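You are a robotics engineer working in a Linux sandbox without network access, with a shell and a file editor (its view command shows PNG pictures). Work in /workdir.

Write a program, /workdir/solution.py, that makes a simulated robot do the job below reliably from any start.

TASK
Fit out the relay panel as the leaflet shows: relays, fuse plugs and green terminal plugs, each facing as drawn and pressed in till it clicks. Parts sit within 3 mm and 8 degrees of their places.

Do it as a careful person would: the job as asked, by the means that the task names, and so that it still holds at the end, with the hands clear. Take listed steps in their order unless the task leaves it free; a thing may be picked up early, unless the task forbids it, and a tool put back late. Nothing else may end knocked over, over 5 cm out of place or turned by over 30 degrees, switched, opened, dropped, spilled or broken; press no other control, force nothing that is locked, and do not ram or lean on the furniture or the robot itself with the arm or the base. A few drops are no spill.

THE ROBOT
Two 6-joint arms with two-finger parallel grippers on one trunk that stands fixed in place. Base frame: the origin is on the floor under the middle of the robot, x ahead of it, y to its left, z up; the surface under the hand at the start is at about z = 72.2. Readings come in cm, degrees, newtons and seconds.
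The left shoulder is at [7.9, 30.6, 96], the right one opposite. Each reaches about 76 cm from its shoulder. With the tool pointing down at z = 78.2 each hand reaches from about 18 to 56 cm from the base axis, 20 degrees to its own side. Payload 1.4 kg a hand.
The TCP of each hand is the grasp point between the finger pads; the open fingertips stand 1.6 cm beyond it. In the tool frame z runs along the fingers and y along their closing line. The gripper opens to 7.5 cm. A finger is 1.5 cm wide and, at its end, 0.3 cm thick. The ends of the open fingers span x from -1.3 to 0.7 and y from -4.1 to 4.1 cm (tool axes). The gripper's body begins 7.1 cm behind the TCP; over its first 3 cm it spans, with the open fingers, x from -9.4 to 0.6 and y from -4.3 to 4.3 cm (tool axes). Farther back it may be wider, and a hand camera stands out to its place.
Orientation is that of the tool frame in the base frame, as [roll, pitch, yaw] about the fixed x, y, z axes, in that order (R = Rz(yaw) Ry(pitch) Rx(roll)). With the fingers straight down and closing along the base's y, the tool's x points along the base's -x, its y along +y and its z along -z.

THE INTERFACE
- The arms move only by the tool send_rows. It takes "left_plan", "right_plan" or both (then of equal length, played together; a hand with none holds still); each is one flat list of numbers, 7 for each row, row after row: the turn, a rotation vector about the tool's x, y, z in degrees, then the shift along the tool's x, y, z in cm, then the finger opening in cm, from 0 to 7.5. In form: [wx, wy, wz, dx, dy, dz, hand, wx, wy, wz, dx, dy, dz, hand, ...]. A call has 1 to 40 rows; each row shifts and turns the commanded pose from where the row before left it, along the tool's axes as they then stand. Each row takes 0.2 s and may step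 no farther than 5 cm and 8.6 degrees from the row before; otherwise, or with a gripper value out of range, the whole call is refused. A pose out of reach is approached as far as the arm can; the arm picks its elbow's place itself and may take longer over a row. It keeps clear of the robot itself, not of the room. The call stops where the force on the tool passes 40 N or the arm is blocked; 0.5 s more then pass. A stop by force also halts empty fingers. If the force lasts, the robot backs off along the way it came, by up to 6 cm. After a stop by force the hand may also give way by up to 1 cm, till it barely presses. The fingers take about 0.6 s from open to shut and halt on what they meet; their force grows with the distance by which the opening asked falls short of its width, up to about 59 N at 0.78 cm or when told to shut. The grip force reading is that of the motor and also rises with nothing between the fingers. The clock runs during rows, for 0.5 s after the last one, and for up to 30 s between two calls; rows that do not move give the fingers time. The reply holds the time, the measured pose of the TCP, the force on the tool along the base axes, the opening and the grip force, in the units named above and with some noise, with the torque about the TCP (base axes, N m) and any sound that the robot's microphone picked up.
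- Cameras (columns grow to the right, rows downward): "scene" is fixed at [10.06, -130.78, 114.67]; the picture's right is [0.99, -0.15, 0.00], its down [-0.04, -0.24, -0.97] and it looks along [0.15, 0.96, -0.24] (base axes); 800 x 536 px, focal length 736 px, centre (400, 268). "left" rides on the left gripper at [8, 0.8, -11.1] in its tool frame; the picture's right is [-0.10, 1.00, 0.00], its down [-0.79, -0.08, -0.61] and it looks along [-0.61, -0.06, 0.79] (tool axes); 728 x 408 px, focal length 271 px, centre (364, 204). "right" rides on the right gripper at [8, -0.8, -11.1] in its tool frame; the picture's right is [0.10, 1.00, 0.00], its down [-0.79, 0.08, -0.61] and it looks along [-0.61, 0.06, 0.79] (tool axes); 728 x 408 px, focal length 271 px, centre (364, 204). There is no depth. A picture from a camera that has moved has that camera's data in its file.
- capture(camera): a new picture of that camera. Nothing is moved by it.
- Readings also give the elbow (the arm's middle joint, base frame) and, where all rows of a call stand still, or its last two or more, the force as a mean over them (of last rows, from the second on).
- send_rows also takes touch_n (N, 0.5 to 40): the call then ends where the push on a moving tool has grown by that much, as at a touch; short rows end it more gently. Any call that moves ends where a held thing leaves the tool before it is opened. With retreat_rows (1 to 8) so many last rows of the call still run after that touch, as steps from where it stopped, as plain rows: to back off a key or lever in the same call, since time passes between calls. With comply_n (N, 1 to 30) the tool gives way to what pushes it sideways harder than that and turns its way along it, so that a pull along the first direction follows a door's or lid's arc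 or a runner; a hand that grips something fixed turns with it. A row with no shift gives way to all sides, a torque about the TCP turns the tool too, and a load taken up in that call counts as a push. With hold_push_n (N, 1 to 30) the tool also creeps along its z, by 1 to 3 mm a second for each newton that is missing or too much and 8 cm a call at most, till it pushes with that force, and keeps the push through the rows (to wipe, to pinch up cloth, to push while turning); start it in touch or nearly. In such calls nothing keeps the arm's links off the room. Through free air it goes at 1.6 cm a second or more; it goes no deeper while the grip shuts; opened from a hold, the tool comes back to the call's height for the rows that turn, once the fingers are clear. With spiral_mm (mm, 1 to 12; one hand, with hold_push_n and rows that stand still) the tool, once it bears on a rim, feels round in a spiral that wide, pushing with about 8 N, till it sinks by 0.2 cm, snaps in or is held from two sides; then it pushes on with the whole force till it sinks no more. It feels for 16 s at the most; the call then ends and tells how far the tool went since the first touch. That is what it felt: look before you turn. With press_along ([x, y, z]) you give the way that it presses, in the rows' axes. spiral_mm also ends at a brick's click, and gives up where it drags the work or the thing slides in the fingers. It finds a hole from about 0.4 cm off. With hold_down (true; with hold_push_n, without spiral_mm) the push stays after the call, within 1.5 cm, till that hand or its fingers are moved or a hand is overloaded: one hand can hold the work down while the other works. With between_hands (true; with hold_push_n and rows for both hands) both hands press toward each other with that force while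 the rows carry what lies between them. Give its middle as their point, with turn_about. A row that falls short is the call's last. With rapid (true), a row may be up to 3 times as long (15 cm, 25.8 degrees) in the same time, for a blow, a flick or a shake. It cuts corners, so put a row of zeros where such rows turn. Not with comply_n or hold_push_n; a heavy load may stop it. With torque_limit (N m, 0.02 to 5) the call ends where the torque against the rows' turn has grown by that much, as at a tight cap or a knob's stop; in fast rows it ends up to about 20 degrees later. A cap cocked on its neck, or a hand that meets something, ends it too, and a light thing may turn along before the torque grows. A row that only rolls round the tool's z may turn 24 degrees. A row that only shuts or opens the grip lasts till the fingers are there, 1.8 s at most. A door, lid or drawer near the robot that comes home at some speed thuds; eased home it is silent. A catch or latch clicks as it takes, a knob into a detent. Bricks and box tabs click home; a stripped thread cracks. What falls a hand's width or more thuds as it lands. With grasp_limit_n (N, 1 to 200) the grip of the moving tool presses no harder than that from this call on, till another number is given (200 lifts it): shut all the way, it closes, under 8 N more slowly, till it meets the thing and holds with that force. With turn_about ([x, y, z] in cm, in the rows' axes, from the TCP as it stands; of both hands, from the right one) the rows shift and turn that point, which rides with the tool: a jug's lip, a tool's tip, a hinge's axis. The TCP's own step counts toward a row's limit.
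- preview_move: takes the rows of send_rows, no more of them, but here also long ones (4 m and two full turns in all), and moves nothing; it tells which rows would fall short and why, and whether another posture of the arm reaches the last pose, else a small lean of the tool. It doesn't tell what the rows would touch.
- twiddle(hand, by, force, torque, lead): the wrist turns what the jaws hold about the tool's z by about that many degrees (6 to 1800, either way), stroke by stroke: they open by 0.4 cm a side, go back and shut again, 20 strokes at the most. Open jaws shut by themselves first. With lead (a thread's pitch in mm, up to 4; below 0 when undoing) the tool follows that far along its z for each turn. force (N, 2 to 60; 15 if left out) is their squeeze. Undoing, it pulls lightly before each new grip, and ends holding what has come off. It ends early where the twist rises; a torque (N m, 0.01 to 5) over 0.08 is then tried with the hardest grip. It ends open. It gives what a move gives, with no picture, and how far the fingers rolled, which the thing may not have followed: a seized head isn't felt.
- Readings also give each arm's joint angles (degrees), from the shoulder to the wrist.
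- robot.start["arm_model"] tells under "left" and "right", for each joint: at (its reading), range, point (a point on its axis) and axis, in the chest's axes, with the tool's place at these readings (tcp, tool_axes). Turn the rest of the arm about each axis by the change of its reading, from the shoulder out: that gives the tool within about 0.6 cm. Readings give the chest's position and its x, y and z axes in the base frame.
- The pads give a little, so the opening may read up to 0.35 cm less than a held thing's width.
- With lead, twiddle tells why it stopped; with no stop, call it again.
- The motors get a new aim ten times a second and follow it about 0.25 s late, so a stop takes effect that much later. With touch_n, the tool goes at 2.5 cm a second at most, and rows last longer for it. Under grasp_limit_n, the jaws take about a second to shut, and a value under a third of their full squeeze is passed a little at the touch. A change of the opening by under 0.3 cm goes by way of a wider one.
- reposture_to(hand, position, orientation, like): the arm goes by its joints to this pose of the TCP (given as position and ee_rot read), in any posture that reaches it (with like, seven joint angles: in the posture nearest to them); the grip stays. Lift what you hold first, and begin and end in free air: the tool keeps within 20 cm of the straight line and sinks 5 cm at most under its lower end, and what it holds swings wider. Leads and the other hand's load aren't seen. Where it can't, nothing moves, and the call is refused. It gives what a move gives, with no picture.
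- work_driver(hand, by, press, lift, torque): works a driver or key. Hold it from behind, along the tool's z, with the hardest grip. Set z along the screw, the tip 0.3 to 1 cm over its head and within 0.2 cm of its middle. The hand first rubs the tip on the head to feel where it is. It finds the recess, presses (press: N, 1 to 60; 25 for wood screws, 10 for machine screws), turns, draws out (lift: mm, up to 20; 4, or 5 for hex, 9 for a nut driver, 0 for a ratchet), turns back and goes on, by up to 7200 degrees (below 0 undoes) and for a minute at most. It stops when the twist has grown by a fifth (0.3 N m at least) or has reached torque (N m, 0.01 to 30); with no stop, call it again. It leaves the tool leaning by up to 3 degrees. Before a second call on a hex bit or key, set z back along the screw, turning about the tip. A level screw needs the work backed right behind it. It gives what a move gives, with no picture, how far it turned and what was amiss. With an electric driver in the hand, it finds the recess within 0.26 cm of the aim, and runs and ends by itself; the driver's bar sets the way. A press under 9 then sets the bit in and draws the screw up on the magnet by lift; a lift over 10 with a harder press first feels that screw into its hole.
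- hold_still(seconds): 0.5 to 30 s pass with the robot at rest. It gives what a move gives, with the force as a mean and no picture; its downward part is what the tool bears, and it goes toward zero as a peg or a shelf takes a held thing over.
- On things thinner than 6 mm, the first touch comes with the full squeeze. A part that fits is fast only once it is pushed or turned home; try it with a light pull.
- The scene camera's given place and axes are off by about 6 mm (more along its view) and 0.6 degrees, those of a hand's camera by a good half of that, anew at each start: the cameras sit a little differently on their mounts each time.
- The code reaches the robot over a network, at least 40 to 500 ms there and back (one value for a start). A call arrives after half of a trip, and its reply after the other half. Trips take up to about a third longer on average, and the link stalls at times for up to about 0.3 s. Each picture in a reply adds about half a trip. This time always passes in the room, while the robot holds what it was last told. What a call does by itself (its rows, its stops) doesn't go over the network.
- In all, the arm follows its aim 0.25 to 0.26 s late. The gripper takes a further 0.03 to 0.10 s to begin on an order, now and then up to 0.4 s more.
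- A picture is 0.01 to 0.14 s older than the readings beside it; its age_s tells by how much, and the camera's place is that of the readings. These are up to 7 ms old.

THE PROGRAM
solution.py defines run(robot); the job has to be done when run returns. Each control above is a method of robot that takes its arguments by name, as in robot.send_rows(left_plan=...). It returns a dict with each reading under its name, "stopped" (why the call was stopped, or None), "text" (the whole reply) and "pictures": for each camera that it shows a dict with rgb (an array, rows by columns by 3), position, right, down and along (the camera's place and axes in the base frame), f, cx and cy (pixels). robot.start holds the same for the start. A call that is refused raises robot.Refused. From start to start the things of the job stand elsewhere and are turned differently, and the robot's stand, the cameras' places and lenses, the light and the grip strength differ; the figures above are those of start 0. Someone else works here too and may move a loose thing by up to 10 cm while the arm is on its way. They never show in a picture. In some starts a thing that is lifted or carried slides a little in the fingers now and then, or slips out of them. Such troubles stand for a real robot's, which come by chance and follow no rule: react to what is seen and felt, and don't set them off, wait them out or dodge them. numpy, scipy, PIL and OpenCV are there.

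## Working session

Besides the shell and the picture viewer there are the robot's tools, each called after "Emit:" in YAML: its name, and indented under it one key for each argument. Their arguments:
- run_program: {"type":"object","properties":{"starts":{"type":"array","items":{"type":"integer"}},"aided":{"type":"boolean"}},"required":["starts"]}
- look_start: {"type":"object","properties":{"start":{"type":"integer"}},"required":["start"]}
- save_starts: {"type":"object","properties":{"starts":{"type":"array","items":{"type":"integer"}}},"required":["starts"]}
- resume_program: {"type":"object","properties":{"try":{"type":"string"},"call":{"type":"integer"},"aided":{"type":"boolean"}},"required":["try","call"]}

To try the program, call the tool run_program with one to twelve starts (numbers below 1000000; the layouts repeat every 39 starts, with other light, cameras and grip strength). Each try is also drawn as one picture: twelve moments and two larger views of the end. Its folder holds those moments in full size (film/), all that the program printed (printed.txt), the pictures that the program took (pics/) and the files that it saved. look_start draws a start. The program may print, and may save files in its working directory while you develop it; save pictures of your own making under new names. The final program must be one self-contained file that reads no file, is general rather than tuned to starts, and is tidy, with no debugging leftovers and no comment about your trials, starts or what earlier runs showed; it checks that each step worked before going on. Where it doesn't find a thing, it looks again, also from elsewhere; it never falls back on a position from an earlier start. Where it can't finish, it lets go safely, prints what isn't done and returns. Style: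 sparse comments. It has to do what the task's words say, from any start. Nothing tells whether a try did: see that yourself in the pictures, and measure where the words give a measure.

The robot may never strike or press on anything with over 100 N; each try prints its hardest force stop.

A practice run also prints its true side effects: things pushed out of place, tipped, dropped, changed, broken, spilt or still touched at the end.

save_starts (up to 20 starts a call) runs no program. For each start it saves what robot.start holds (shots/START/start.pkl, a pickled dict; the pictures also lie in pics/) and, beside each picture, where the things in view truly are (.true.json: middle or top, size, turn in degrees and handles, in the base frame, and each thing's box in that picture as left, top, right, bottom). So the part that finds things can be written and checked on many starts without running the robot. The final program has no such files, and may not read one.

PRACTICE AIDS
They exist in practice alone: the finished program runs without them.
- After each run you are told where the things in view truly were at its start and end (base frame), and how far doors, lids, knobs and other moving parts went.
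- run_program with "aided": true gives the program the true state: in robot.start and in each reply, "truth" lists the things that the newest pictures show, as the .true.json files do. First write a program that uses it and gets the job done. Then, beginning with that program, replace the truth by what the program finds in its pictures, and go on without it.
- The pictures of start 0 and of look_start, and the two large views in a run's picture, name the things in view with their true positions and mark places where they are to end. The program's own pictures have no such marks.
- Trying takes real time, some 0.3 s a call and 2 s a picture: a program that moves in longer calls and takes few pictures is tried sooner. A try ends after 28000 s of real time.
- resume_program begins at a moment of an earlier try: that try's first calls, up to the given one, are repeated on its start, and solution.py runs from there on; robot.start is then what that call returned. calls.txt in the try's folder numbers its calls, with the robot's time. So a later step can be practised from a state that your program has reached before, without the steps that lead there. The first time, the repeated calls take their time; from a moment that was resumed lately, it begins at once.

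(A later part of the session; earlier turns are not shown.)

```bash
cd /workdir && ls -la . src dev && wc -l src/*.py dev/*.py
```

```text
.:
total 140
drwxr-xr-x  9 agent agent  4096 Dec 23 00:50 .
drwxr-xr-x 22 root  root   4096 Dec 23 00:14 ..
-rw-r--r--  1 agent agent   309 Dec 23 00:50 build.py
drwxr-xr-x  2 agent agent  4096 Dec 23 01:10 dev
-rw-r--r--  1 agent agent   778 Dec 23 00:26 dump.py
-rw-r--r--  1 agent agent  1235 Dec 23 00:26 maps.py
-rw-r--r--  1 agent agent   623 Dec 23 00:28 mont.py
drwxr-xr-x  2 agent agent  4096 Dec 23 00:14 pics
drwxr-xr-x 17 agent agent  4096 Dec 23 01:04 runs
drwxr-xr-x 41 agent agent  4096 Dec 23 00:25 shots
-rw-r--r--  1 agent agent 83587 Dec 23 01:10 solution.py
drwxr-xr-x  2 agent agent  4096 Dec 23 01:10 src
drwxr-xr-x  3 agent agent  4096 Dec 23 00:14 start0
drwxr-xr-x  2 agent agent  4096 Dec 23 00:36 v

dev:
total 122036
drwxr-xr-x 2 agent agent      4096 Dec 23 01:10 .
drwxr-xr-x 9 agent agent      4096 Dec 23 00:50 ..
-rw-r--r-- 1 agent agent      2302 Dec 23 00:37 al.py
-rw-r--r-- 1 agent agent      3537 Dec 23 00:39 ba.py
-rw-r--r-- 1 agent agent      4602 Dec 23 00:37 camp.pkl
-rw-r--r-- 1 agent agent      5013 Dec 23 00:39 camp2.pkl
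-rw-r--r-- 1 agent agent      3537 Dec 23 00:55 dims.py
-rw-r--r-- 1 agent agent      2243 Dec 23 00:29 e1.py
-rw-r--r-- 1 agent agent      1400 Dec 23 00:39 e2.py
-rw-r--r-- 1 agent agent      1685 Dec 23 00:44 e3.py
-rw-r--r-- 1 agent agent       406 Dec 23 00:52 ed.py
-rw-r--r-- 1 agent agent      2745 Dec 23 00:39 edge.py
-rw-r--r-- 1 agent agent      8788 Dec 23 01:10 fake.py
-rw-r--r-- 1 agent agent       793 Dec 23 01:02 hook.py
-rw-r--r-- 1 agent agent      1625 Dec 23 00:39 kerr.py
-rw-r--r-- 1 agent agent      3990 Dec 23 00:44 kin.py
-rw-r--r-- 1 agent agent      1135 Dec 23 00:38 orth.py
-rw-r--r-- 1 agent agent      2525 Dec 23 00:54 s.py
-rw-r--r-- 1 agent agent      4602 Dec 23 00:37 sfm.pkl
-rw-r--r-- 1 agent agent      3160 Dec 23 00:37 sfm.py
-rw-r--r-- 1 agent agent      1429 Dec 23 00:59 t1.py
-rw-r--r-- 1 agent agent      1083 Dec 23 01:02 t2.py
-rw-r--r-- 1 agent agent      1862 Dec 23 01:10 t3.py
-rw-r--r-- 1 agent agent       737 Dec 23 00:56 tid.py
-rw-r--r-- 1 agent agent       674 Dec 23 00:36 u.py
-rw-r--r-- 1 agent agent 124839626 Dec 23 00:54 views.pkl

src:
total 108
drwxr-xr-x 2 agent agent  4096 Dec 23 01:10 .
drwxr-xr-x 9 agent agent  4096 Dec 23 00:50 ..
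-rw-r--r-- 1 agent agent  4651 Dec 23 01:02 a_geom.py
-rw-r--r-- 1 agent agent  4515 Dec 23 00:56 b_models.py
-rw-r--r-- 1 agent agent 11752 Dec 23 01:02 c_vision.py
-rw-r--r-- 1 agent agent 10546 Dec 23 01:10 d_parts.py
-rw-r--r-- 1 agent agent  5499 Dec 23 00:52 e_calib.py
-rw-r--r-- 1 agent agent  6137 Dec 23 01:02 f_arm.py
-rw-r--r-- 1 agent agent  4666 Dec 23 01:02 g_space.py
-rw-r--r-- 1 agent agent 14054 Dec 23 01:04 h_world.py
-rw-r--r-- 1 agent agent 11056 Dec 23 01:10 i_plan.py
-rw-r--r-- 1 agent agent  8034 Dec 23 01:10 j_skills.py
   148 src/a_geom.py
    92 src/b_models.py
   234 src/c_vision.py
   201 src/d_parts.py
   115 src/e_calib.py
   127 src/f_arm.py
   107 src/g_space.py
   275 src/h_world.py
   209 src/i_plan.py
   167 src/j_skills.py
    42 dev/al.py
    50 dev/ba.py
    42 dev/dims.py
    40 dev/e1.py
    24 dev/e2.py
    29 dev/e3.py
    10 dev/ed.py
    46 dev/edge.py
   114 dev/fake.py
    12 dev/hook.py
    29 dev/kerr.py
    84 dev/kin.py
    21 dev/orth.py
    34 dev/s.py
    66 dev/sfm.py
    25 dev/t1.py
    16 dev/t2.py
    28 dev/t3.py
     9 dev/tid.py
    13 dev/u.py
  2409 total
```

```bash
cd /workdir && cat src/a_geom.py src/b_models.py
```

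```text
"""Fits out the relay panel: relays, then fuse plugs, then terminal plugs. Lengths are in cm."""
from copy import copy
from itertools import product

import cv2
import numpy as np
from scipy.spatial.transform import Rotation

# ---------------------------------------------------------------- geometry

X, Y, Z = np.eye(3)


def rot(vector):
    vector = np.asarray(vector, float)
    return Rotation.from_rotvec(vector.reshape(-1, 3)).as_matrix().reshape(vector.shape + (3,))


def turn(axis, degrees):
    return rot(np.multiply.outer(np.radians(degrees), axis))


def rotvec(R):
    return Rotation.from_matrix(R[..., :3, :3]).as_rotvec()


def length(v):
    return np.linalg.norm(v, axis=-1)


def unit(v):
    return v / (length(v)[..., None] + 1e-12)


def pose(R=np.eye(3), p=(0, 0, 0)):
    R, p = np.asarray(R), np.asarray(p)
    T = np.zeros(np.broadcast_shapes(R.shape[:-2], p.shape[:-1]) + (4, 4))
    T[..., :3, :3], T[..., :3, 3], T[..., 3, 3] = R, p, 1
    return T


def inv(T):
    R = np.swapaxes(T[..., :3, :3], -1, -2)
    return pose(R, -(R @ T[..., :3, 3:])[..., 0])


def apply(T, points):
    points = np.asarray(points, float)
    if points.ndim == 1:
        return T[..., :3, :3] @ points + T[..., :3, 3]
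    return points @ np.swapaxes(T[..., :3, :3], -1, -2) + T[..., None, :3, 3]


def shifted(T, v):
    return pose(T[..., :3, :3], T[..., :3, 3] + v)


def nudged(T, twist):
    return T @ pose(rot(twist[..., :3]), twist[..., 3:])


def twist_between(A, B):
    D = inv(A) @ B
    return np.concatenate([rotvec(D), D[..., :3, 3]], -1)


def angle_between(A, B):
    return np.degrees(length(twist_between(A, B)[..., :3]))


def grid(*axes):
    return np.stack(np.meshgrid(*axes, indexing="ij"), -1).reshape(-1, len(axes)).astype(float)


def stiffness(degrees, cm):
    """Information matrix of a twist with these standard deviations."""
    return np.diag(np.r_[np.radians(degrees) * np.ones(3), cm * np.ones(3)] ** -2)


# ---------------------------------------------------------------- arm kinematics

SIDES = {"left": 1, "right": -1}
TABLE = 72.2
DOWN = np.diag([-1.0, 1, -1])
LINKS = np.array([[0, 0, 0], [2, 0, 0], [0, 0, 26.4], [24.5, 0, 6], [7.4, 0, 0], [0, 0, 0]])
AXES = np.array([Z, Y, Y, Y, Z, X])
FLANGE = pose(turn(Y, 90), (16.625, 0, -4.4))
LOWER = np.radians([-120, -60, -68, -88, -88, -118])
UPPER = np.radians([120, 118, 85, 88, 88, 118])
MASSES = np.array([0, 1.47, 0.98, 0.47, 0.4, 0.65])
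CENTRES = np.array([[0, 0, 0], [0, 0, 13], [12, 0, 5.4], [6, 0, 0], [3.5, 0, 0], [7, 0, 0]])


def link_frames(q):
    F = pose(rot(q[..., None] * AXES), LINKS)
    for j in range(1, 6):
        F[..., j, :, :] = F[..., j - 1, :, :] @ F[..., j, :, :]
    return F


def forward(q):
    return link_frames(q)[..., 5, :, :] @ FLANGE


def inverse(T):
    """Joint angles for tool poses given from the shoulder; NaN beyond reach."""
    R = T[..., :3, :3]
    w = T[..., :3, 3] - 4.4 * R[..., 0] - 16.625 * R[..., 2]
    q1 = np.arctan2(w[..., 1], w[..., 0])
    c, s = np.cos(q1)[..., None], np.sin(q1)[..., None]
    ahead, across = c * R[..., 0, :] + s * R[..., 1, :], c * R[..., 1, :] - s * R[..., 0, :]
    q5 = np.arcsin(across[..., 2].clip(-1, 1))
    q6 = np.arctan2(across[..., 0], across[..., 1])
    pitch = np.arctan2(-R[..., 2, 2], ahead[..., 2])
    a = np.hypot(w[..., 0], w[..., 1]) - 2 - 7.4 * np.cos(pitch)
    b = w[..., 2] + 7.4 * np.sin(pitch)
    upper, fore = 26.4, np.hypot(24.5, 6)
    with np.errstate(invalid="ignore"):
        bend = np.arccos((a * a + b * b - upper ** 2 - fore ** 2) / (2 * upper * fore))
    q2 = np.arctan2(a, b) - np.arctan2(fore * np.sin(bend), upper + fore * np.cos(bend))
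    q3 = bend - np.arctan2(24.5, 6)
    return np.stack([q1, q2, q3, pitch - q2 - q3, q5, q6], -1)


def leeway(q):
    """Degrees left to the nearest joint limit."""
    return np.nan_to_num(np.degrees(np.minimum(q - LOWER, UPPER - q).min(-1)), nan=-99)


def joint_axes(q):
    F = link_frames(q)
    return (F[..., :3, :3] @ AXES[..., None])[..., 0], F[..., :3, 3]


def gravity_torque(q):
    axes, origins = joint_axes(q)
    centres = (link_frames(q)[..., :3, :3] @ CENTRES[..., None])[..., 0] + origins
    beyond = np.triu(np.ones((6, 6))) * MASSES
    levers = beyond @ centres - beyond.sum(1)[:, None] * origins
    return (np.cross(levers, -0.0981 * Z) * axes).sum(-1)


def jacobian(q, T):
    """Twist of the frame T (given from the shoulder), in its own axes, for each joint."""
    axes, origins = joint_axes(q)
    R = T[..., :3, :3]
    columns = np.concatenate([axes @ R, np.cross(axes, T[..., None, :3, 3] - origins) @ R], -1)
    return np.swapaxes(columns, -1, -2)
# ---------------------------------------------------------------- models, built of boxes

MAT, PLATE, BLACK, HOLE, WHITE, BOARD, GREEN, BODY, METAL, SCREW, PRINT = range(11)
TO_FEATURE = np.array([[0.3, 0.45, 0.15], [0.7, -0.7, 0], [0, -0.5, 0.5]], np.float32).T
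LOOKS = np.array([(25, 120, 105), (170, 165, 160), (50, 48, 48), (12, 12, 12), (225, 220, 210),
                  (45, 85, 48), (85, 175, 75)]) @ TO_FEATURE
FILM = 0.004
FOOT = 0.8


def box(material, x, half_x, y, half_y, z0, z1=None):
    z1 = z0 + FILM if z1 is None else z1
    return material, [[x - half_x, y - half_y, z0], [x + half_x, y + half_y, z1]]


class Shape:
    def __init__(self, boxes, step):
        self.materials = np.array([m for m, _ in boxes] + [MAT])
        self.boxes = np.array([b for _, b in boxes], float)
        self.corners = np.array([grid(*b.T) for b in self.boxes])
        points, directions = [], []
        for (low, high), axis in product(self.boxes, range(3)):
            size = high - low
            if size[axis] < 0.3:
                continue
            count = max(1, int(size[axis] / step))
            values = [(a, b) if b - a > 0.05 else ((a + b) / 2,) for a, b in zip(low, high)]
            values[axis] = low[axis] + size[axis] * (np.arange(count) + 0.5) / count
            points.append(grid(*values))
            directions += [np.eye(3)[axis]] * len(points[-1])
        self.points, self.directions = np.vstack(points), np.array(directions)

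    def cast(self, origin, rays):
        """The box that each ray meets first (-1 for none), how far on, and the axis of the face."""
        slope = (1 / np.where(rays == 0, 1e-9, rays)).astype(np.float32).T[:, :, None]
        low, high = (self.boxes - origin).astype(np.float32).transpose(1, 2, 0)[:, :, None]
        a, b = slope * low, slope * high
        entry = np.minimum(a, b)
        near = entry.max(0)
        near[(near > np.maximum(a, b).min(0)) | (near < 0)] = np.inf
        first, rows = near.argmin(1), np.arange(len(rays))
        reach = near[rows, first]
        return np.where(np.isfinite(reach), first, -1), reach, entry[:, rows, first].argmax(0)


class Kind(Shape):
    """A part. Its origin is under its body, z points to its head and -y to its front."""

    def __init__(self, name, size, details):
        self.name, self.size = name, np.array(size)
        self.centre = Z * size[2] / 2
        self.bounds = np.array([[-size[0] / 2, -size[1] / 2, -FOOT], [size[0] / 2, size[1] / 2, size[2]]])
        super().__init__(details, 0.16)


def plug_kind(ways):
    half = ways * 0.254
    poles = (np.arange(ways) - (ways - 1) / 2) * 0.508
    return Kind(f"{ways} way plug", (2 * half, 1.6, 1.8), [
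        box(BODY, 0, half - 0.022, 0, 0.78, 0.025, 1.775), box(BODY, 0, half - 0.057, 0.29, 0.31, -0.78, 0.025),
        *[box(SCREW, x, 0.17, 0, 0.17, 1.775) for x in poles],
        *[box(HOLE, x, 0.14, -0.78, FILM, 0.5, 0.79) for x in poles]])


RELAY = Kind("relay", (2.2, 2.8, 3.5), [
    box(BODY, 0, 1.06, 0, 1.37, 0.33, 3.48), box(BLACK, 0, 1.08, 0, 1.38, 0.04, 0.33),
    box(WHITE, 0, 0.61, -0.86, 0.31, 3.52), box(PRINT, 0, 0.92, 0.5, 0.4, 3.48), box(PRINT, 0, 0.9, -1.37, FILM, 1.1, 2.9),
    box(METAL, 0, 0.7, -0.7, 0.02, -FOOT, 0.04), box(METAL, 0, 0.5, 0.7, 0.02, -FOOT, 0.04)])
FUSE = Kind("fuse plug", (1.3, 3.0, 2.4), [
    box(BODY, 0, 0.59, 0, 1.47, 0.03, 2.37), box(METAL, 0, 0.02, 0, 1.11, -FOOT, 0.03)])
PLUGS = {ways: plug_kind(ways) for ways in (3, 4, 5)}
KINDS = {"orange": [RELAY], "blue": [RELAY], "purple": [RELAY], "red": [FUSE], "yellow": [FUSE],
         "green": list(PLUGS.values())}


def panel_shape():
    boxes = [box(PLATE, 0, 12.5, 0, 8.5, 0, 0.15),
             box(PLATE, 4, 6.7, -4.2, 2.9, 1.1, 1.75), box(BOARD, 4, 6.5, -4.2, 2.7, 1.75, 1.87)]
    for x in (-9, -4.5, 0, 4.5, 9):
        boxes += [box(BLACK, x, 1.37, 4, 3.57, 0.96, 2.36), box(BLACK, x, 1.4, 4, 1.7, 2.36, 3.37),
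                  box(WHITE, x, 1.02, 1.735, 0.375, 2.36),
                  box(HOLE, x, 1.05, 3.3, 0.22, 3.37), box(HOLE, x, 0.7, 4.7, 0.22, 3.37)]
    for x in (-9.2, -5.4):
        boxes += [box(PLATE, x, 0.87, -4.2, 3.17, 0.96, 2.05), box(PLATE, x, 0.9, -4.2, 1.8, 2.05, 3.05),
                  box(BLACK, x, 0.12, -4.2, 1.15, 3.05)]
    for x, ways in ((-0.6, 3), (3.7, 5), (8.3, 4)):
        boxes += [box(GREEN, x, ways * 0.254 + 0.2, -4.2, 0.61, 1.87, 2.99),
                  box(GREEN, x, ways * 0.254, -3.42, 0.08, 2.99, 3.4)]
    return Shape(boxes, 0.45)


PANEL = panel_shape()
```

```bash
cd /workdir && cat src/c_vision.py src/d_parts.py
```

```text
# ---------------------------------------------------------------- pictures

# Middle hue, half its spread, and least saturation.
HUES = {"mat": (171, 25, 0.22), "orange": (27, 12, 0.45), "blue": (219, 20, 0.35), "purple": (272, 26, 0.28),
        "red": (2, 12, 0.48), "yellow": (58, 18, 0.33), "green": (118, 26, 0.24), "pink": (345, 28, 0.12)}
# The rim of a finger as its own camera sees it: x, distance outward of the pad, z.
FINGER_RIM = np.array([
    [-5.197, 0.259, -3.605], [-3.992, 0.165, -2.346], [-1.884, 0.027, 0.036], [-0.52, 0.019, 1.561],
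    [0.518, 0.024, 1.58], [0.602, 0.233, 1.583], [0.647, 0.293, 1.284], [0.622, 0.503, 0.184],
    [0.655, 0.737, -1.234], [0.654, 1.232, -2.41], [0.648, 2.109, -4.473], [0.73, 2.247, -5.075]])


def nominal_mount(side):
    R = turn(Z, 5.595 * side) @ turn(Y, -37.74) @ turn(Z, 90)
    return pose(R, (8.04, 0.785 * side, -11.13))


def finger_rims(width):
    return [(FINGER_RIM + Y * width / 2) * (1, sign, 1) for sign in (1, -1)]


def ramp(x):
    return np.clip(x + 0.5, 0, 1)


def sample(image, uv, outside=0):
    u, v = np.moveaxis(np.floor(uv).astype(int), -1, 0)
    inside = (u >= 0) & (v >= 0) & (u < image.shape[1]) & (v < image.shape[0])
    return np.where(inside, image[v * inside, u * inside], outside)


class Picture:
    def __init__(self, data, camera, mount, width):
        self.f, self.centre = data["f"], np.array([data["cx"], data["cy"]])
        self.camera, self.width = camera, width
        self.raw = np.asarray(data["rgb"], np.uint8)
        grey = self.raw[345:400, 280:450].mean((0, 1)) + 3
        self.balance = (grey.mean() / grey).astype(np.float32)
        self.cache = {}
        self.mask_hand(mount)

    def mask_hand(self, mount, fingers=True):
        self.clear = np.ones(self.raw.shape[:2], np.uint8)
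        for rim in finger_rims(self.width) if fingers else ():
            finger = np.vstack([rim, rim[-1] * (1, 1, 1.2), rim[0] - (1.6, 0, 1.8)])
            cv2.fillPoly(self.clear, [self.project(finger, mount).astype(np.int32)], 0)
        self.clear = cv2.erode(self.clear, np.ones((7, 7)))
        rack = grid((-7.4, 0.8), (-self.width / 2 - 2.5, self.width / 2 + 2.5), (-5.4,))
        self.hide(np.vstack([rack, grid((-7.4, -1.5), (-5.6, 5.6), (-7, -13))]), mount)

    def copy(self):
        twin = copy(self)
        twin.clear = self.clear.copy()
        return twin

    @property
    def feature(self):
        if "feature" not in self.cache:
            self.cache["feature"] = self.raw * self.balance @ TO_FEATURE
        return self.cache["feature"]

    def share(self, colour):
        """How far each pixel has this colour, from 0 to 1."""
        if "hsv" not in self.cache:
            smooth = cv2.GaussianBlur(self.raw * self.balance, (0, 0), 0.6)
            self.cache["hsv"] = cv2.split(cv2.cvtColor(smooth, cv2.COLOR_RGB2HSV))
        if colour not in self.cache:
            hue, saturation, value = self.cache["hsv"]
            if colour == "dark":
                share = ramp((85 - value) / 40) * ramp((0.4 - saturation) / 0.2)
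            elif colour == "light":
                share = ramp((value - 85) / 40) * ramp((0.25 - saturation) / 0.1)
            elif colour == "busy":
                light = cv2.GaussianBlur(self.feature[..., 0], (0, 0), 0.7)
                share = ramp(cv2.morphologyEx(light, cv2.MORPH_GRADIENT, np.ones((3, 3))) / (4 + 0.04 * light) - 1.2)
            else:
                middle, spread, least = HUES[colour]
                off = np.abs((hue - middle + 180) % 360 - 180)
                share = ramp((spread - off) / 10) * ramp((saturation - least) / 0.12) * ramp((saturation * value - 10) / 8)
            self.cache[colour] = share
        return self.cache[colour]

    def pixels(self, local):
        return local[..., :2] / np.maximum(local[..., 2:], 0.1) * self.f + self.centre

    def project(self, points, camera=None):
        return self.pixels(apply(inv(self.camera if camera is None else camera), points))

    def rays(self, uv, camera=None):
        camera = self.camera if camera is None else camera
        return (uv - self.centre) / self.f @ camera[:3, :2].T + camera[:3, 2]

    def on_level(self, uv, z):
        rays = self.rays(uv)
        return self.camera[:3, 3] + rays * (z - self.camera[2, 3]) / np.minimum(rays[..., 2:], -1e-3)

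    def hide(self, points, camera=None):
        local = apply(inv(self.camera if camera is None else camera), points)
        if local[:, 2].min() > 1:
            hull = cv2.convexHull(self.pixels(local).astype(np.int32))
            cv2.fillConvexPoly(self.clear, hull, 0)
            cv2.polylines(self.clear, [hull], True, 0, 5)

    def sees(self, points):
        return sample(self.clear, self.project(points)) > 0

    def slopes(self, local, normals):
        """Pixels that points move along their normals for each cm in the camera's axes."""
        return np.c_[normals, -(normals * local[:, :2]).sum(1) / local[:, 2]] * self.f / local[:, 2:]


def normals_of(tangents):
    return unit(np.c_[tangents[:, 1], -tangents[:, 0]])


def find_edges(image, uv, normals, radius, contrast=None):
    """How far along each normal the best edge lies, and how strong it is."""
    steps = np.arange(-radius - 1.5, radius + 1.6, 0.5)
    line = (uv[:, None] + normals[:, None] * steps[:, None] - 0.5).astype(np.float32)
    aside = normals_of(normals).astype(np.float32)[:, None]
    values = sum(cv2.remap(image, line + aside * k, None, cv2.INTER_CUBIC, borderMode=cv2.BORDER_REPLICATE)
                 for k in (-1, 0, 1)).reshape(len(uv), len(steps), -1) / 3
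    rise = values[:, 4:] + values[:, 3:-1] - values[:, 1:-3] - values[:, :-4]
    rise = length(rise) if contrast is None else (rise * contrast[:, None]).sum(-1)
    middle = rise[:, 1:-1]
    peaks = middle * ((middle >= rise[:, :-2]) & (middle >= rise[:, 2:]))
    best, rows = (peaks * np.exp(-0.5 * (steps[3:-3] / radius) ** 2)).argmax(1), np.arange(len(uv))
    a, b, c = rise[rows, best], rise[rows, best + 1], rise[rows, best + 2]
    offset = steps[best + 3] + 0.25 * (a - c) / np.minimum(a - 2 * b + c, -1e-6)
    return offset.clip(-radius, radius), np.clip((peaks[rows, best] - 8) / 40, 0, 1)


def camera_terms(picture, local, normals, offset, weight):
    """Normal equations for the camera twist that brings points onto the edges found."""
    slopes = picture.slopes(local, normals)
    J = -np.c_[np.cross(local, slopes), slopes]
    return J.T @ (J * weight[:, None]), J.T @ (weight * offset)


def fit_mount(pictures, side):
    """Where the camera sits on the tool, from the outline of the fingers."""
    nominal = mount = nominal_mount(side)
    prior = stiffness(0.2, np.array([0.2, 0.2, 0.4]))
    values = [picture.raw.max(2).astype(np.float32) for picture in pictures]
    knots = np.arange(len(FINGER_RIM))
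    places = np.arange(0.1, knots[-1], 0.2)
    for radius in (12, 8, 5, 3, 2, 2):
        H, g = prior.copy(), -prior @ twist_between(nominal, mount)
        for picture, value in zip(pictures, values):
            for sign, rim in zip((1, -1), finger_rims(picture.width)):
                local, further = [apply(inv(mount), np.array([np.interp(places + d, knots, c) for c in rim.T]).T)
                                  for d in (0, 0.01)]
                uv = picture.pixels(local)
                normals = sign * normals_of(picture.pixels(further) - uv)
                offset, weight = find_edges(value, uv, normals, radius, np.ones((len(uv), 1)))
                terms = camera_terms(picture, local, normals, offset, weight / (1 + (3 * offset / radius) ** 2))
                H, g = H + terms[0] / len(pictures), g + terms[1] / len(pictures)
        mount = nudged(mount, np.linalg.solve(H, g))
    return mount


def visible_edges(shape, picture, camera, masked=True):
    """Edge points of a shape that a camera (given in the shape's frame) sees, and what lies beside them."""
    points, directions, eye = shape.points, shape.directions, camera[:3, 3]
    uv = picture.project(points, camera)
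    keep = (np.abs(uv - picture.centre) < picture.centre - 4).all(1) & ((points - eye) @ camera[:3, 2] > 2)
    if masked:
        keep &= sample(picture.clear, uv) > 0
    keep[keep] = shape.cast(eye, points[keep] - eye)[1] > 0.999
    points, uv = points[keep], uv[keep]
    normals = normals_of(picture.project(points + 0.01 * directions[keep], camera) - uv)
    beside = uv + normals * np.array([-1.8, -0.15, 0.15, 1.8])[:, None, None]
    boxes, _, faces = shape.cast(eye, picture.rays(beside.reshape(-1, 2), camera))
    return points, normals, shape.materials[boxes].reshape(4, -1), faces.reshape(4, -1)


def track_panel(picture, camera, expected, prior, radii):
    """Fits the camera (in the panel's frame) to the panel's edges: pose, information, edges, share that fit."""
    for radius in radii:
        points, normals, beside, _ = visible_edges(PANEL, picture, camera)
        keep = (beside[0] == beside[1]) & (beside[1] != beside[2]) & (beside[2] == beside[3])
        if keep.sum() < 40:
            return camera, np.zeros((6, 6)), 0, 0.0
        local, normals = apply(inv(camera), points[keep]), normals[keep]
        contrast = unit(LOOKS[beside[2, keep]] - LOOKS[beside[1, keep]])
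        offset, strength = find_edges(picture.feature, picture.pixels(local), normals, radius, contrast)
        H, g = camera_terms(picture, local, normals, offset, strength / (1 + (3 * offset / radius) ** 2))
        camera = nudged(camera, np.linalg.solve(H + prior, g - prior @ twist_between(expected, camera)))
    return camera, H, len(offset), np.mean((strength > 0.1) & (np.abs(offset) < 0.7))


def likeness(picture, swatches, placings):
    """How well the colours of a thing, given as (colour, points, weight), agree at each placing."""
    total = 0
    for colour, points, weight in swatches:
        uv = picture.pixels(apply(inv(picture.camera) @ placings, points))
        total += weight * ((2 * sample(picture.share(colour), uv) - 1) * sample(picture.clear, uv)).mean(-1)
    return total


def flat_pose(x_y_yaw, z=TABLE):
    x, y, yaw = np.moveaxis(np.asarray(x_y_yaw, float), -1, 0)
    return pose(turn(Z, yaw), np.stack([x, y, np.full_like(x, z)], -1))


def climb(score, placing, spread, rounds=7):
    random = np.random.default_rng(0)
    for k in range(rounds):
        twists = random.normal(size=(300, 6)) * spread * 0.75 ** k
        values = score(nudged(placing, twists))
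        placing = nudged(placing, twists[np.argsort(-values)[:8]].mean(0))
    return placing, values.max()


SOCKET_X = np.arange(-9, 9.1, 4.5)
PANEL_SWATCHES = [
    ("dark", grid(np.add.outer(SOCKET_X, (-0.7, 0.7)).ravel(), (2.8, 4, 5.2), (3.3,)), 2),
    ("green", grid(np.arange(-1.5, 10, 1.8), (-6, -4.2, -3), (1.9,)), 2),
    ("light", grid((-11.7, -9.2, -7.3, -5.4), (-7.6, -5, -2), (1,)), 1),
    ("mat", np.vstack([grid((-14, 14), (-6, 0, 6), (0,)), grid((-10, -5, 0, 5, 10), (-10, 11), (0,))]), 1)]


def search_panel(picture):
    """Looks for the panel all over the table; gives what track_panel gives."""
    placings = flat_pose(grid(np.arange(22, 76, 2), np.arange(-28, 29, 2), np.arange(0, 360, 12)))
    values = likeness(picture, PANEL_SWATCHES, placings)
    results = []
    for _ in range(2):
        start = placings[values.argmax()]
        values[(length(placings[:, :3, 3] - start[:3, 3]) < 4) & (placings[:, :3, 0] @ start[:3, 0] > 0.9)] = -99
        placing, _ = climb(lambda T: likeness(picture, PANEL_SWATCHES, T), start, (0.01, 0.01, 0.08, 1, 1, 0.8))
        camera = inv(placing) @ picture.camera
        results.append(track_panel(picture, camera, camera, stiffness(2, 1.5), (12, 12, 9, 9, 6, 6, 4, 4, 3, 3, 2, 2)))
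    return max(results, key=lambda result: result[3])
# ---------------------------------------------------------------- seeing the parts

# Turns that leave a part upright, on its front, on either side, on its back and on its head.
RESTS = np.array([np.eye(3), turn(X, 90), turn(Y, 90), turn(Y, -90), turn(X, -90), turn(X, 180)])


class Guess:
    def __init__(self, kind, T, cost=0.0):
        self.kind, self.T, self.cost = kind, T, cost

    @property
    def centre(self):
        return apply(self.T, self.kind.centre)

    def same_as(self, other):
        return self.kind is other.kind and length(self.centre - other.centre) < 1.2 and min(
            angle_between(self.T @ flip, other.T) for flip in symmetries(self.kind)) < 25


def symmetries(kind):
    return pose(turn(Z, [0, 180] if kind is FUSE else [0]))


def resting(kind, R, place):
    """Poses with these turns that stand on the table, the body's middle over a place."""
    origin = np.asarray(place, float) - R @ kind.centre
    origin[..., 2] = TABLE - (R[..., 2, :] @ kind.corners.reshape(-1, 3).T).min(-1)
    return pose(R, origin)


def spot_parts(picture, colour):
    """Rough places of blobs that could be a part of this colour."""
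    relay = KINDS[colour][0] is RELAY
    mask = ((picture.share(colour) > 0.5) & (picture.clear > 0)).astype(np.uint8)
    mask = cv2.morphologyEx(cv2.morphologyEx(mask, cv2.MORPH_OPEN, np.ones((3, 3))), cv2.MORPH_CLOSE, np.ones((3, 3)))
    count, labels, stats, middles = cv2.connectedComponentsWithStats(mask)
    places = []
    for k in range(1, count):
        left, top, width, height, area = stats[k]
        place = picture.on_level(middles[k] + 0.5, TABLE + (2.6 if relay else 0.8))
        local = apply(inv(picture.camera), place)
        size = area * local[2] ** 3 / length(local) / picture.f ** 2
        if area < 25 or length(local) > 60 or not (2.5 if relay else 1.5) < size < 32:
            continue
        window = np.s_[max(top - 6, 0):top + height + 6, max(left - 6, 0):left + width + 6]
        blob = (labels[window] == k).astype(np.uint8)
        ring = cv2.dilate(blob, np.ones((11, 11))) > cv2.dilate(blob, np.ones((5, 5)))
        if (picture.share("mat")[window] + picture.share("pink")[window])[ring].mean() > 0.3:
            places.append(place)
    return places


def window_round(picture, place, reach):
    local = apply(inv(picture.camera), place)
    half = int(reach * picture.f * length(local) / max(local[2], 5) ** 2)
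    left, top = (picture.pixels(local) - half).astype(int)
    return np.stack(np.meshgrid(left + np.arange(2 * half), top + np.arange(2 * half)), -1) + 0.5


def match_outlines(picture, colour, guesses, place, reach=1.5, facing=False):
    """Slides each guess, level or facing the camera, to where its outline covers the colour best; the best come first."""
    window = window_round(picture, place, 3 + reach)
    share = sample(np.where(picture.clear, picture.share(colour), 0.4), window, 0.4)
    share = np.maximum(share, 0.5 * sample(picture.share("light"), window) * (guesses[0].kind is RELAY))
    scale = min(1.0, 100 / len(window))
    votes = cv2.resize((2 * share - 1).astype(np.float32), None, fx=scale, fy=scale, interpolation=cv2.INTER_AREA)
    found = []
    for guess in guesses:
        kind = guess.kind
        corners = picture.project(apply(guess.T, kind.corners[kind.materials[:-1] == BODY])) * scale
        low = corners.min((0, 1))
        size = np.minimum(corners.max((0, 1)) - low + 2, len(votes)).astype(int)
        stencil = np.zeros(size[::-1] * 3, np.uint8)
        for outline in corners:
            cv2.fillConvexPoly(stencil, cv2.convexHull(((outline - low) * 3).astype(np.int32)), 1)
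        stencil = cv2.resize(stencil.astype(np.float32), tuple(map(int, size)), interpolation=cv2.INTER_AREA)
        _, best, _, corner = cv2.minMaxLoc(cv2.matchTemplate(votes, stencil, cv2.TM_CCORR))
        middle = picture.project(guess.centre) + (corner - low) / scale + window[0, 0] - 0.5
        eye = picture.camera[:3, 3]
        across = picture.camera[:3, 2] if facing else Z
        centre = eye + picture.rays(middle) * ((guess.centre - eye) @ across) / (picture.rays(middle) @ across)
        found.append((-best, Guess(kind, shifted(guess.T, centre - guess.centre), guess.cost)))
    return [guess for _, guess in sorted(found, key=lambda entry: entry[0])]


def part_edges(kind, T, picture, colour, radius):
    """Edge points (part's frame), their normals, how far off they were found and how surely."""
    camera = inv(T) @ picture.camera
    points, normals, beside, faces = visible_edges(kind, picture, camera)
    body = beside == BODY
    outline = (body[0] == body[1]) & (body[1] != body[2]) & (body[2] == body[3])
    outline &= np.isin(beside[1:3], (BODY, MAT, WHITE, BLACK)).all(0)
    crease = body.all(0) & (faces[0] == faces[1]) & (faces[1] != faces[2]) & (faces[2] == faces[3])
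    blade = np.isin(beside, (METAL, MAT)).all(0) & (beside[0] != beside[3]) & (beside[1] != beside[2])
    keep = outline | ((crease | (blade & (kind is FUSE))) & (radius <= 2.5))
    if not keep.any():
        return points[keep], normals[keep], np.zeros(0), np.zeros(0)
    points, normals = points[keep], normals[keep]
    uv = picture.project(points, camera)
    if radius > 2.5:
        inward = np.where(body[2, keep], 60.0, -60.0)[:, None]
        offset, strength = find_edges(picture.share(colour), uv, normals, radius, inward)
    else:
        offset, strength = find_edges(picture.feature, uv, normals, radius)
    return points, normals, offset, strength / (1 + (2.5 * offset / radius) ** 2)


def refine_part(guess, pictures, colour, prior, radii=(5, 3, 2.5, 2, 1.5)):
    """Fits a part to its edges. The prior holds the body's middle, in the axes that the cameras are given in."""
    kind, T = guess.kind, guess.T
    slips = np.zeros((len(pictures), 2))
    for radius in radii:
        centre = apply(T, kind.centre)
        H = np.diag(np.r_[np.zeros(6), np.full(slips.size - 2, 0.1), 1e4, 1e4])
        H[:6, :6] = prior
        g = -H @ np.r_[rotvec(T[:3, :3] @ guess.T[:3, :3].T), centre - guess.centre, slips.ravel()]
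        for k, picture in enumerate(pictures):
            seen = slipped(T, picture, slips[k])
            points, normals, offset, weight = part_edges(kind, seen, picture, colour, radius)
            slopes = picture.slopes(apply(inv(picture.camera) @ seen, points), normals) @ picture.camera[:3, :3].T
            J = np.zeros((len(points), len(g)))
            J[:, :3], J[:, 3:6] = np.cross(apply(T, points) - centre, slopes), slopes
            J[:, 6 + 2 * k:8 + 2 * k] = normals
            H, g = H + J.T @ (J * weight[:, None]), g + J.T @ (weight * offset)
        step = np.linalg.solve(H, g)
        R = rot(step[:3]) @ T[:3, :3]
        T, slips = pose(R, centre + step[3:6] - R @ kind.centre), slips + step[6:].reshape(-1, 2)
    return T, [slipped(T, picture, slip) for picture, slip in zip(pictures, slips)]


def slipped(T, picture, pixels):
    depth = apply(inv(picture.camera), T[:3, 3])[2]
    return shifted(T, picture.camera[:3, :2] @ pixels * depth / picture.f)


def misfit(kind, T, picture, colour, place):
    """The area in cm² around a place where the picture disagrees with a part at this pose."""
    uv = window_round(picture, place, 3.8)
    clear = sample(picture.clear, uv) > 0
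    own, light, ground = [sample(picture.share(name), uv) for name in (colour, "light", "mat")]
    if colour == "red":
        light = np.maximum(light, sample(picture.share("pink"), uv))
    elif colour != "purple":
        ground = ground + sample(picture.share("pink"), uv)
    camera = inv(T) @ picture.camera
    corners = picture.project(grid(*kind.bounds.T), camera)
    near = ((uv > corners.min(0)) & (uv < corners.max(0))).all(-1)
    material, face = np.zeros((2,) + near.shape, np.uint8)
    boxes, _, face[near] = kind.cast(camera[:3, 3], picture.rays(uv[near], camera))
    material[near] = kind.materials[boxes]
    plain = cv2.morphologyEx(material * (face + 16), cv2.MORPH_GRADIENT, np.ones((5, 5))) == 0
    busy = sample(picture.share("busy"), uv)
    costs = {MAT: own, BODY: (1 - own) * (1 - 0.7 * light) + busy * plain, WHITE: 2 * own + ground - light,
             PRINT: ground + 0.3 - 0.6 * busy, BLACK: 0.7 * own + 0.3 * ground, METAL: 1.2 * (own + ground) - 0.4,
             SCREW: 0.9 - 1.4 * busy, HOLE: 0.9 - 1.4 * busy}
    cost = np.select([material == m for m in costs], list(costs.values()))
    return cost[clear].sum() * (apply(inv(picture.camera), place)[2] / picture.f) ** 2


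def distinct(guesses, most):
    kept = []
    for guess in guesses:
        if len(kept) < most and not any(guess.same_as(other) for other in kept):
            kept.append(guess)
    return kept


ON_TABLE = stiffness([0.5, 0.5, 30], np.array([2, 2, 0.12]))
IN_HAND = stiffness([0.7, 12, 0.7], np.array([0.4, 0.05, 0.4]))
ADRIFT = stiffness(25, 1.5)
# How unlikely each way of resting is.
RARITY = {RELAY: (0, 1, 1, 1, 1, 2), FUSE: (1, 0.5, 0, None, None, 0.5),
          **dict.fromkeys(PLUGS.values(), (0.3, 0, 0.25, 0.25, 0.15, 0.3))}


def rank_guesses(guesses, pictures, colour, place, prior, radii=(5, 3, 2.5, 2, 1.5)):
    """Fits each guess and adds its misfit to its cost; the best come first."""
    ranked = []
    for guess in guesses:
        T, seen = refine_part(guess, pictures, colour, prior, radii)
        misses = [misfit(guess.kind, S, picture, colour, place) for S, picture in zip(seen, pictures)]
        ranked.append(Guess(guess.kind, T, guess.cost + sum(misses)))
    return distinct(sorted(ranked, key=lambda guess: guess.cost), len(ranked))


def identify(picture, colour, place, on_strip):
    """Ranks the ways in which a part of this colour may be resting near a place."""
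    guesses = []
    for kind in KINDS[colour]:
        for rest, rarity in enumerate(RARITY[kind]):
            if rarity is not None:
                poses = resting(kind, turn(Z, np.arange(0, 360, 15)) @ RESTS[rest], place)
                options = [Guess(kind, T, rarity) for T in shifted(poses, Z * on_strip * (1.4 if rest else 0.65))]
                guesses += distinct(match_outlines(picture, colour, options, place), 3 if colour == "green" else 4)
    return rank_guesses(guesses, [picture], colour, place, ON_TABLE)


def support(guess, picture, colour):
    """The share of a part's outline that lies on an edge of its colour."""
    _, _, offset, weight = part_edges(guess.kind, guess.T, picture, colour, 4)
    return np.mean((weight > 0.1) & (np.abs(offset) < 1.8)) if len(offset) > 8 else 0.0
```

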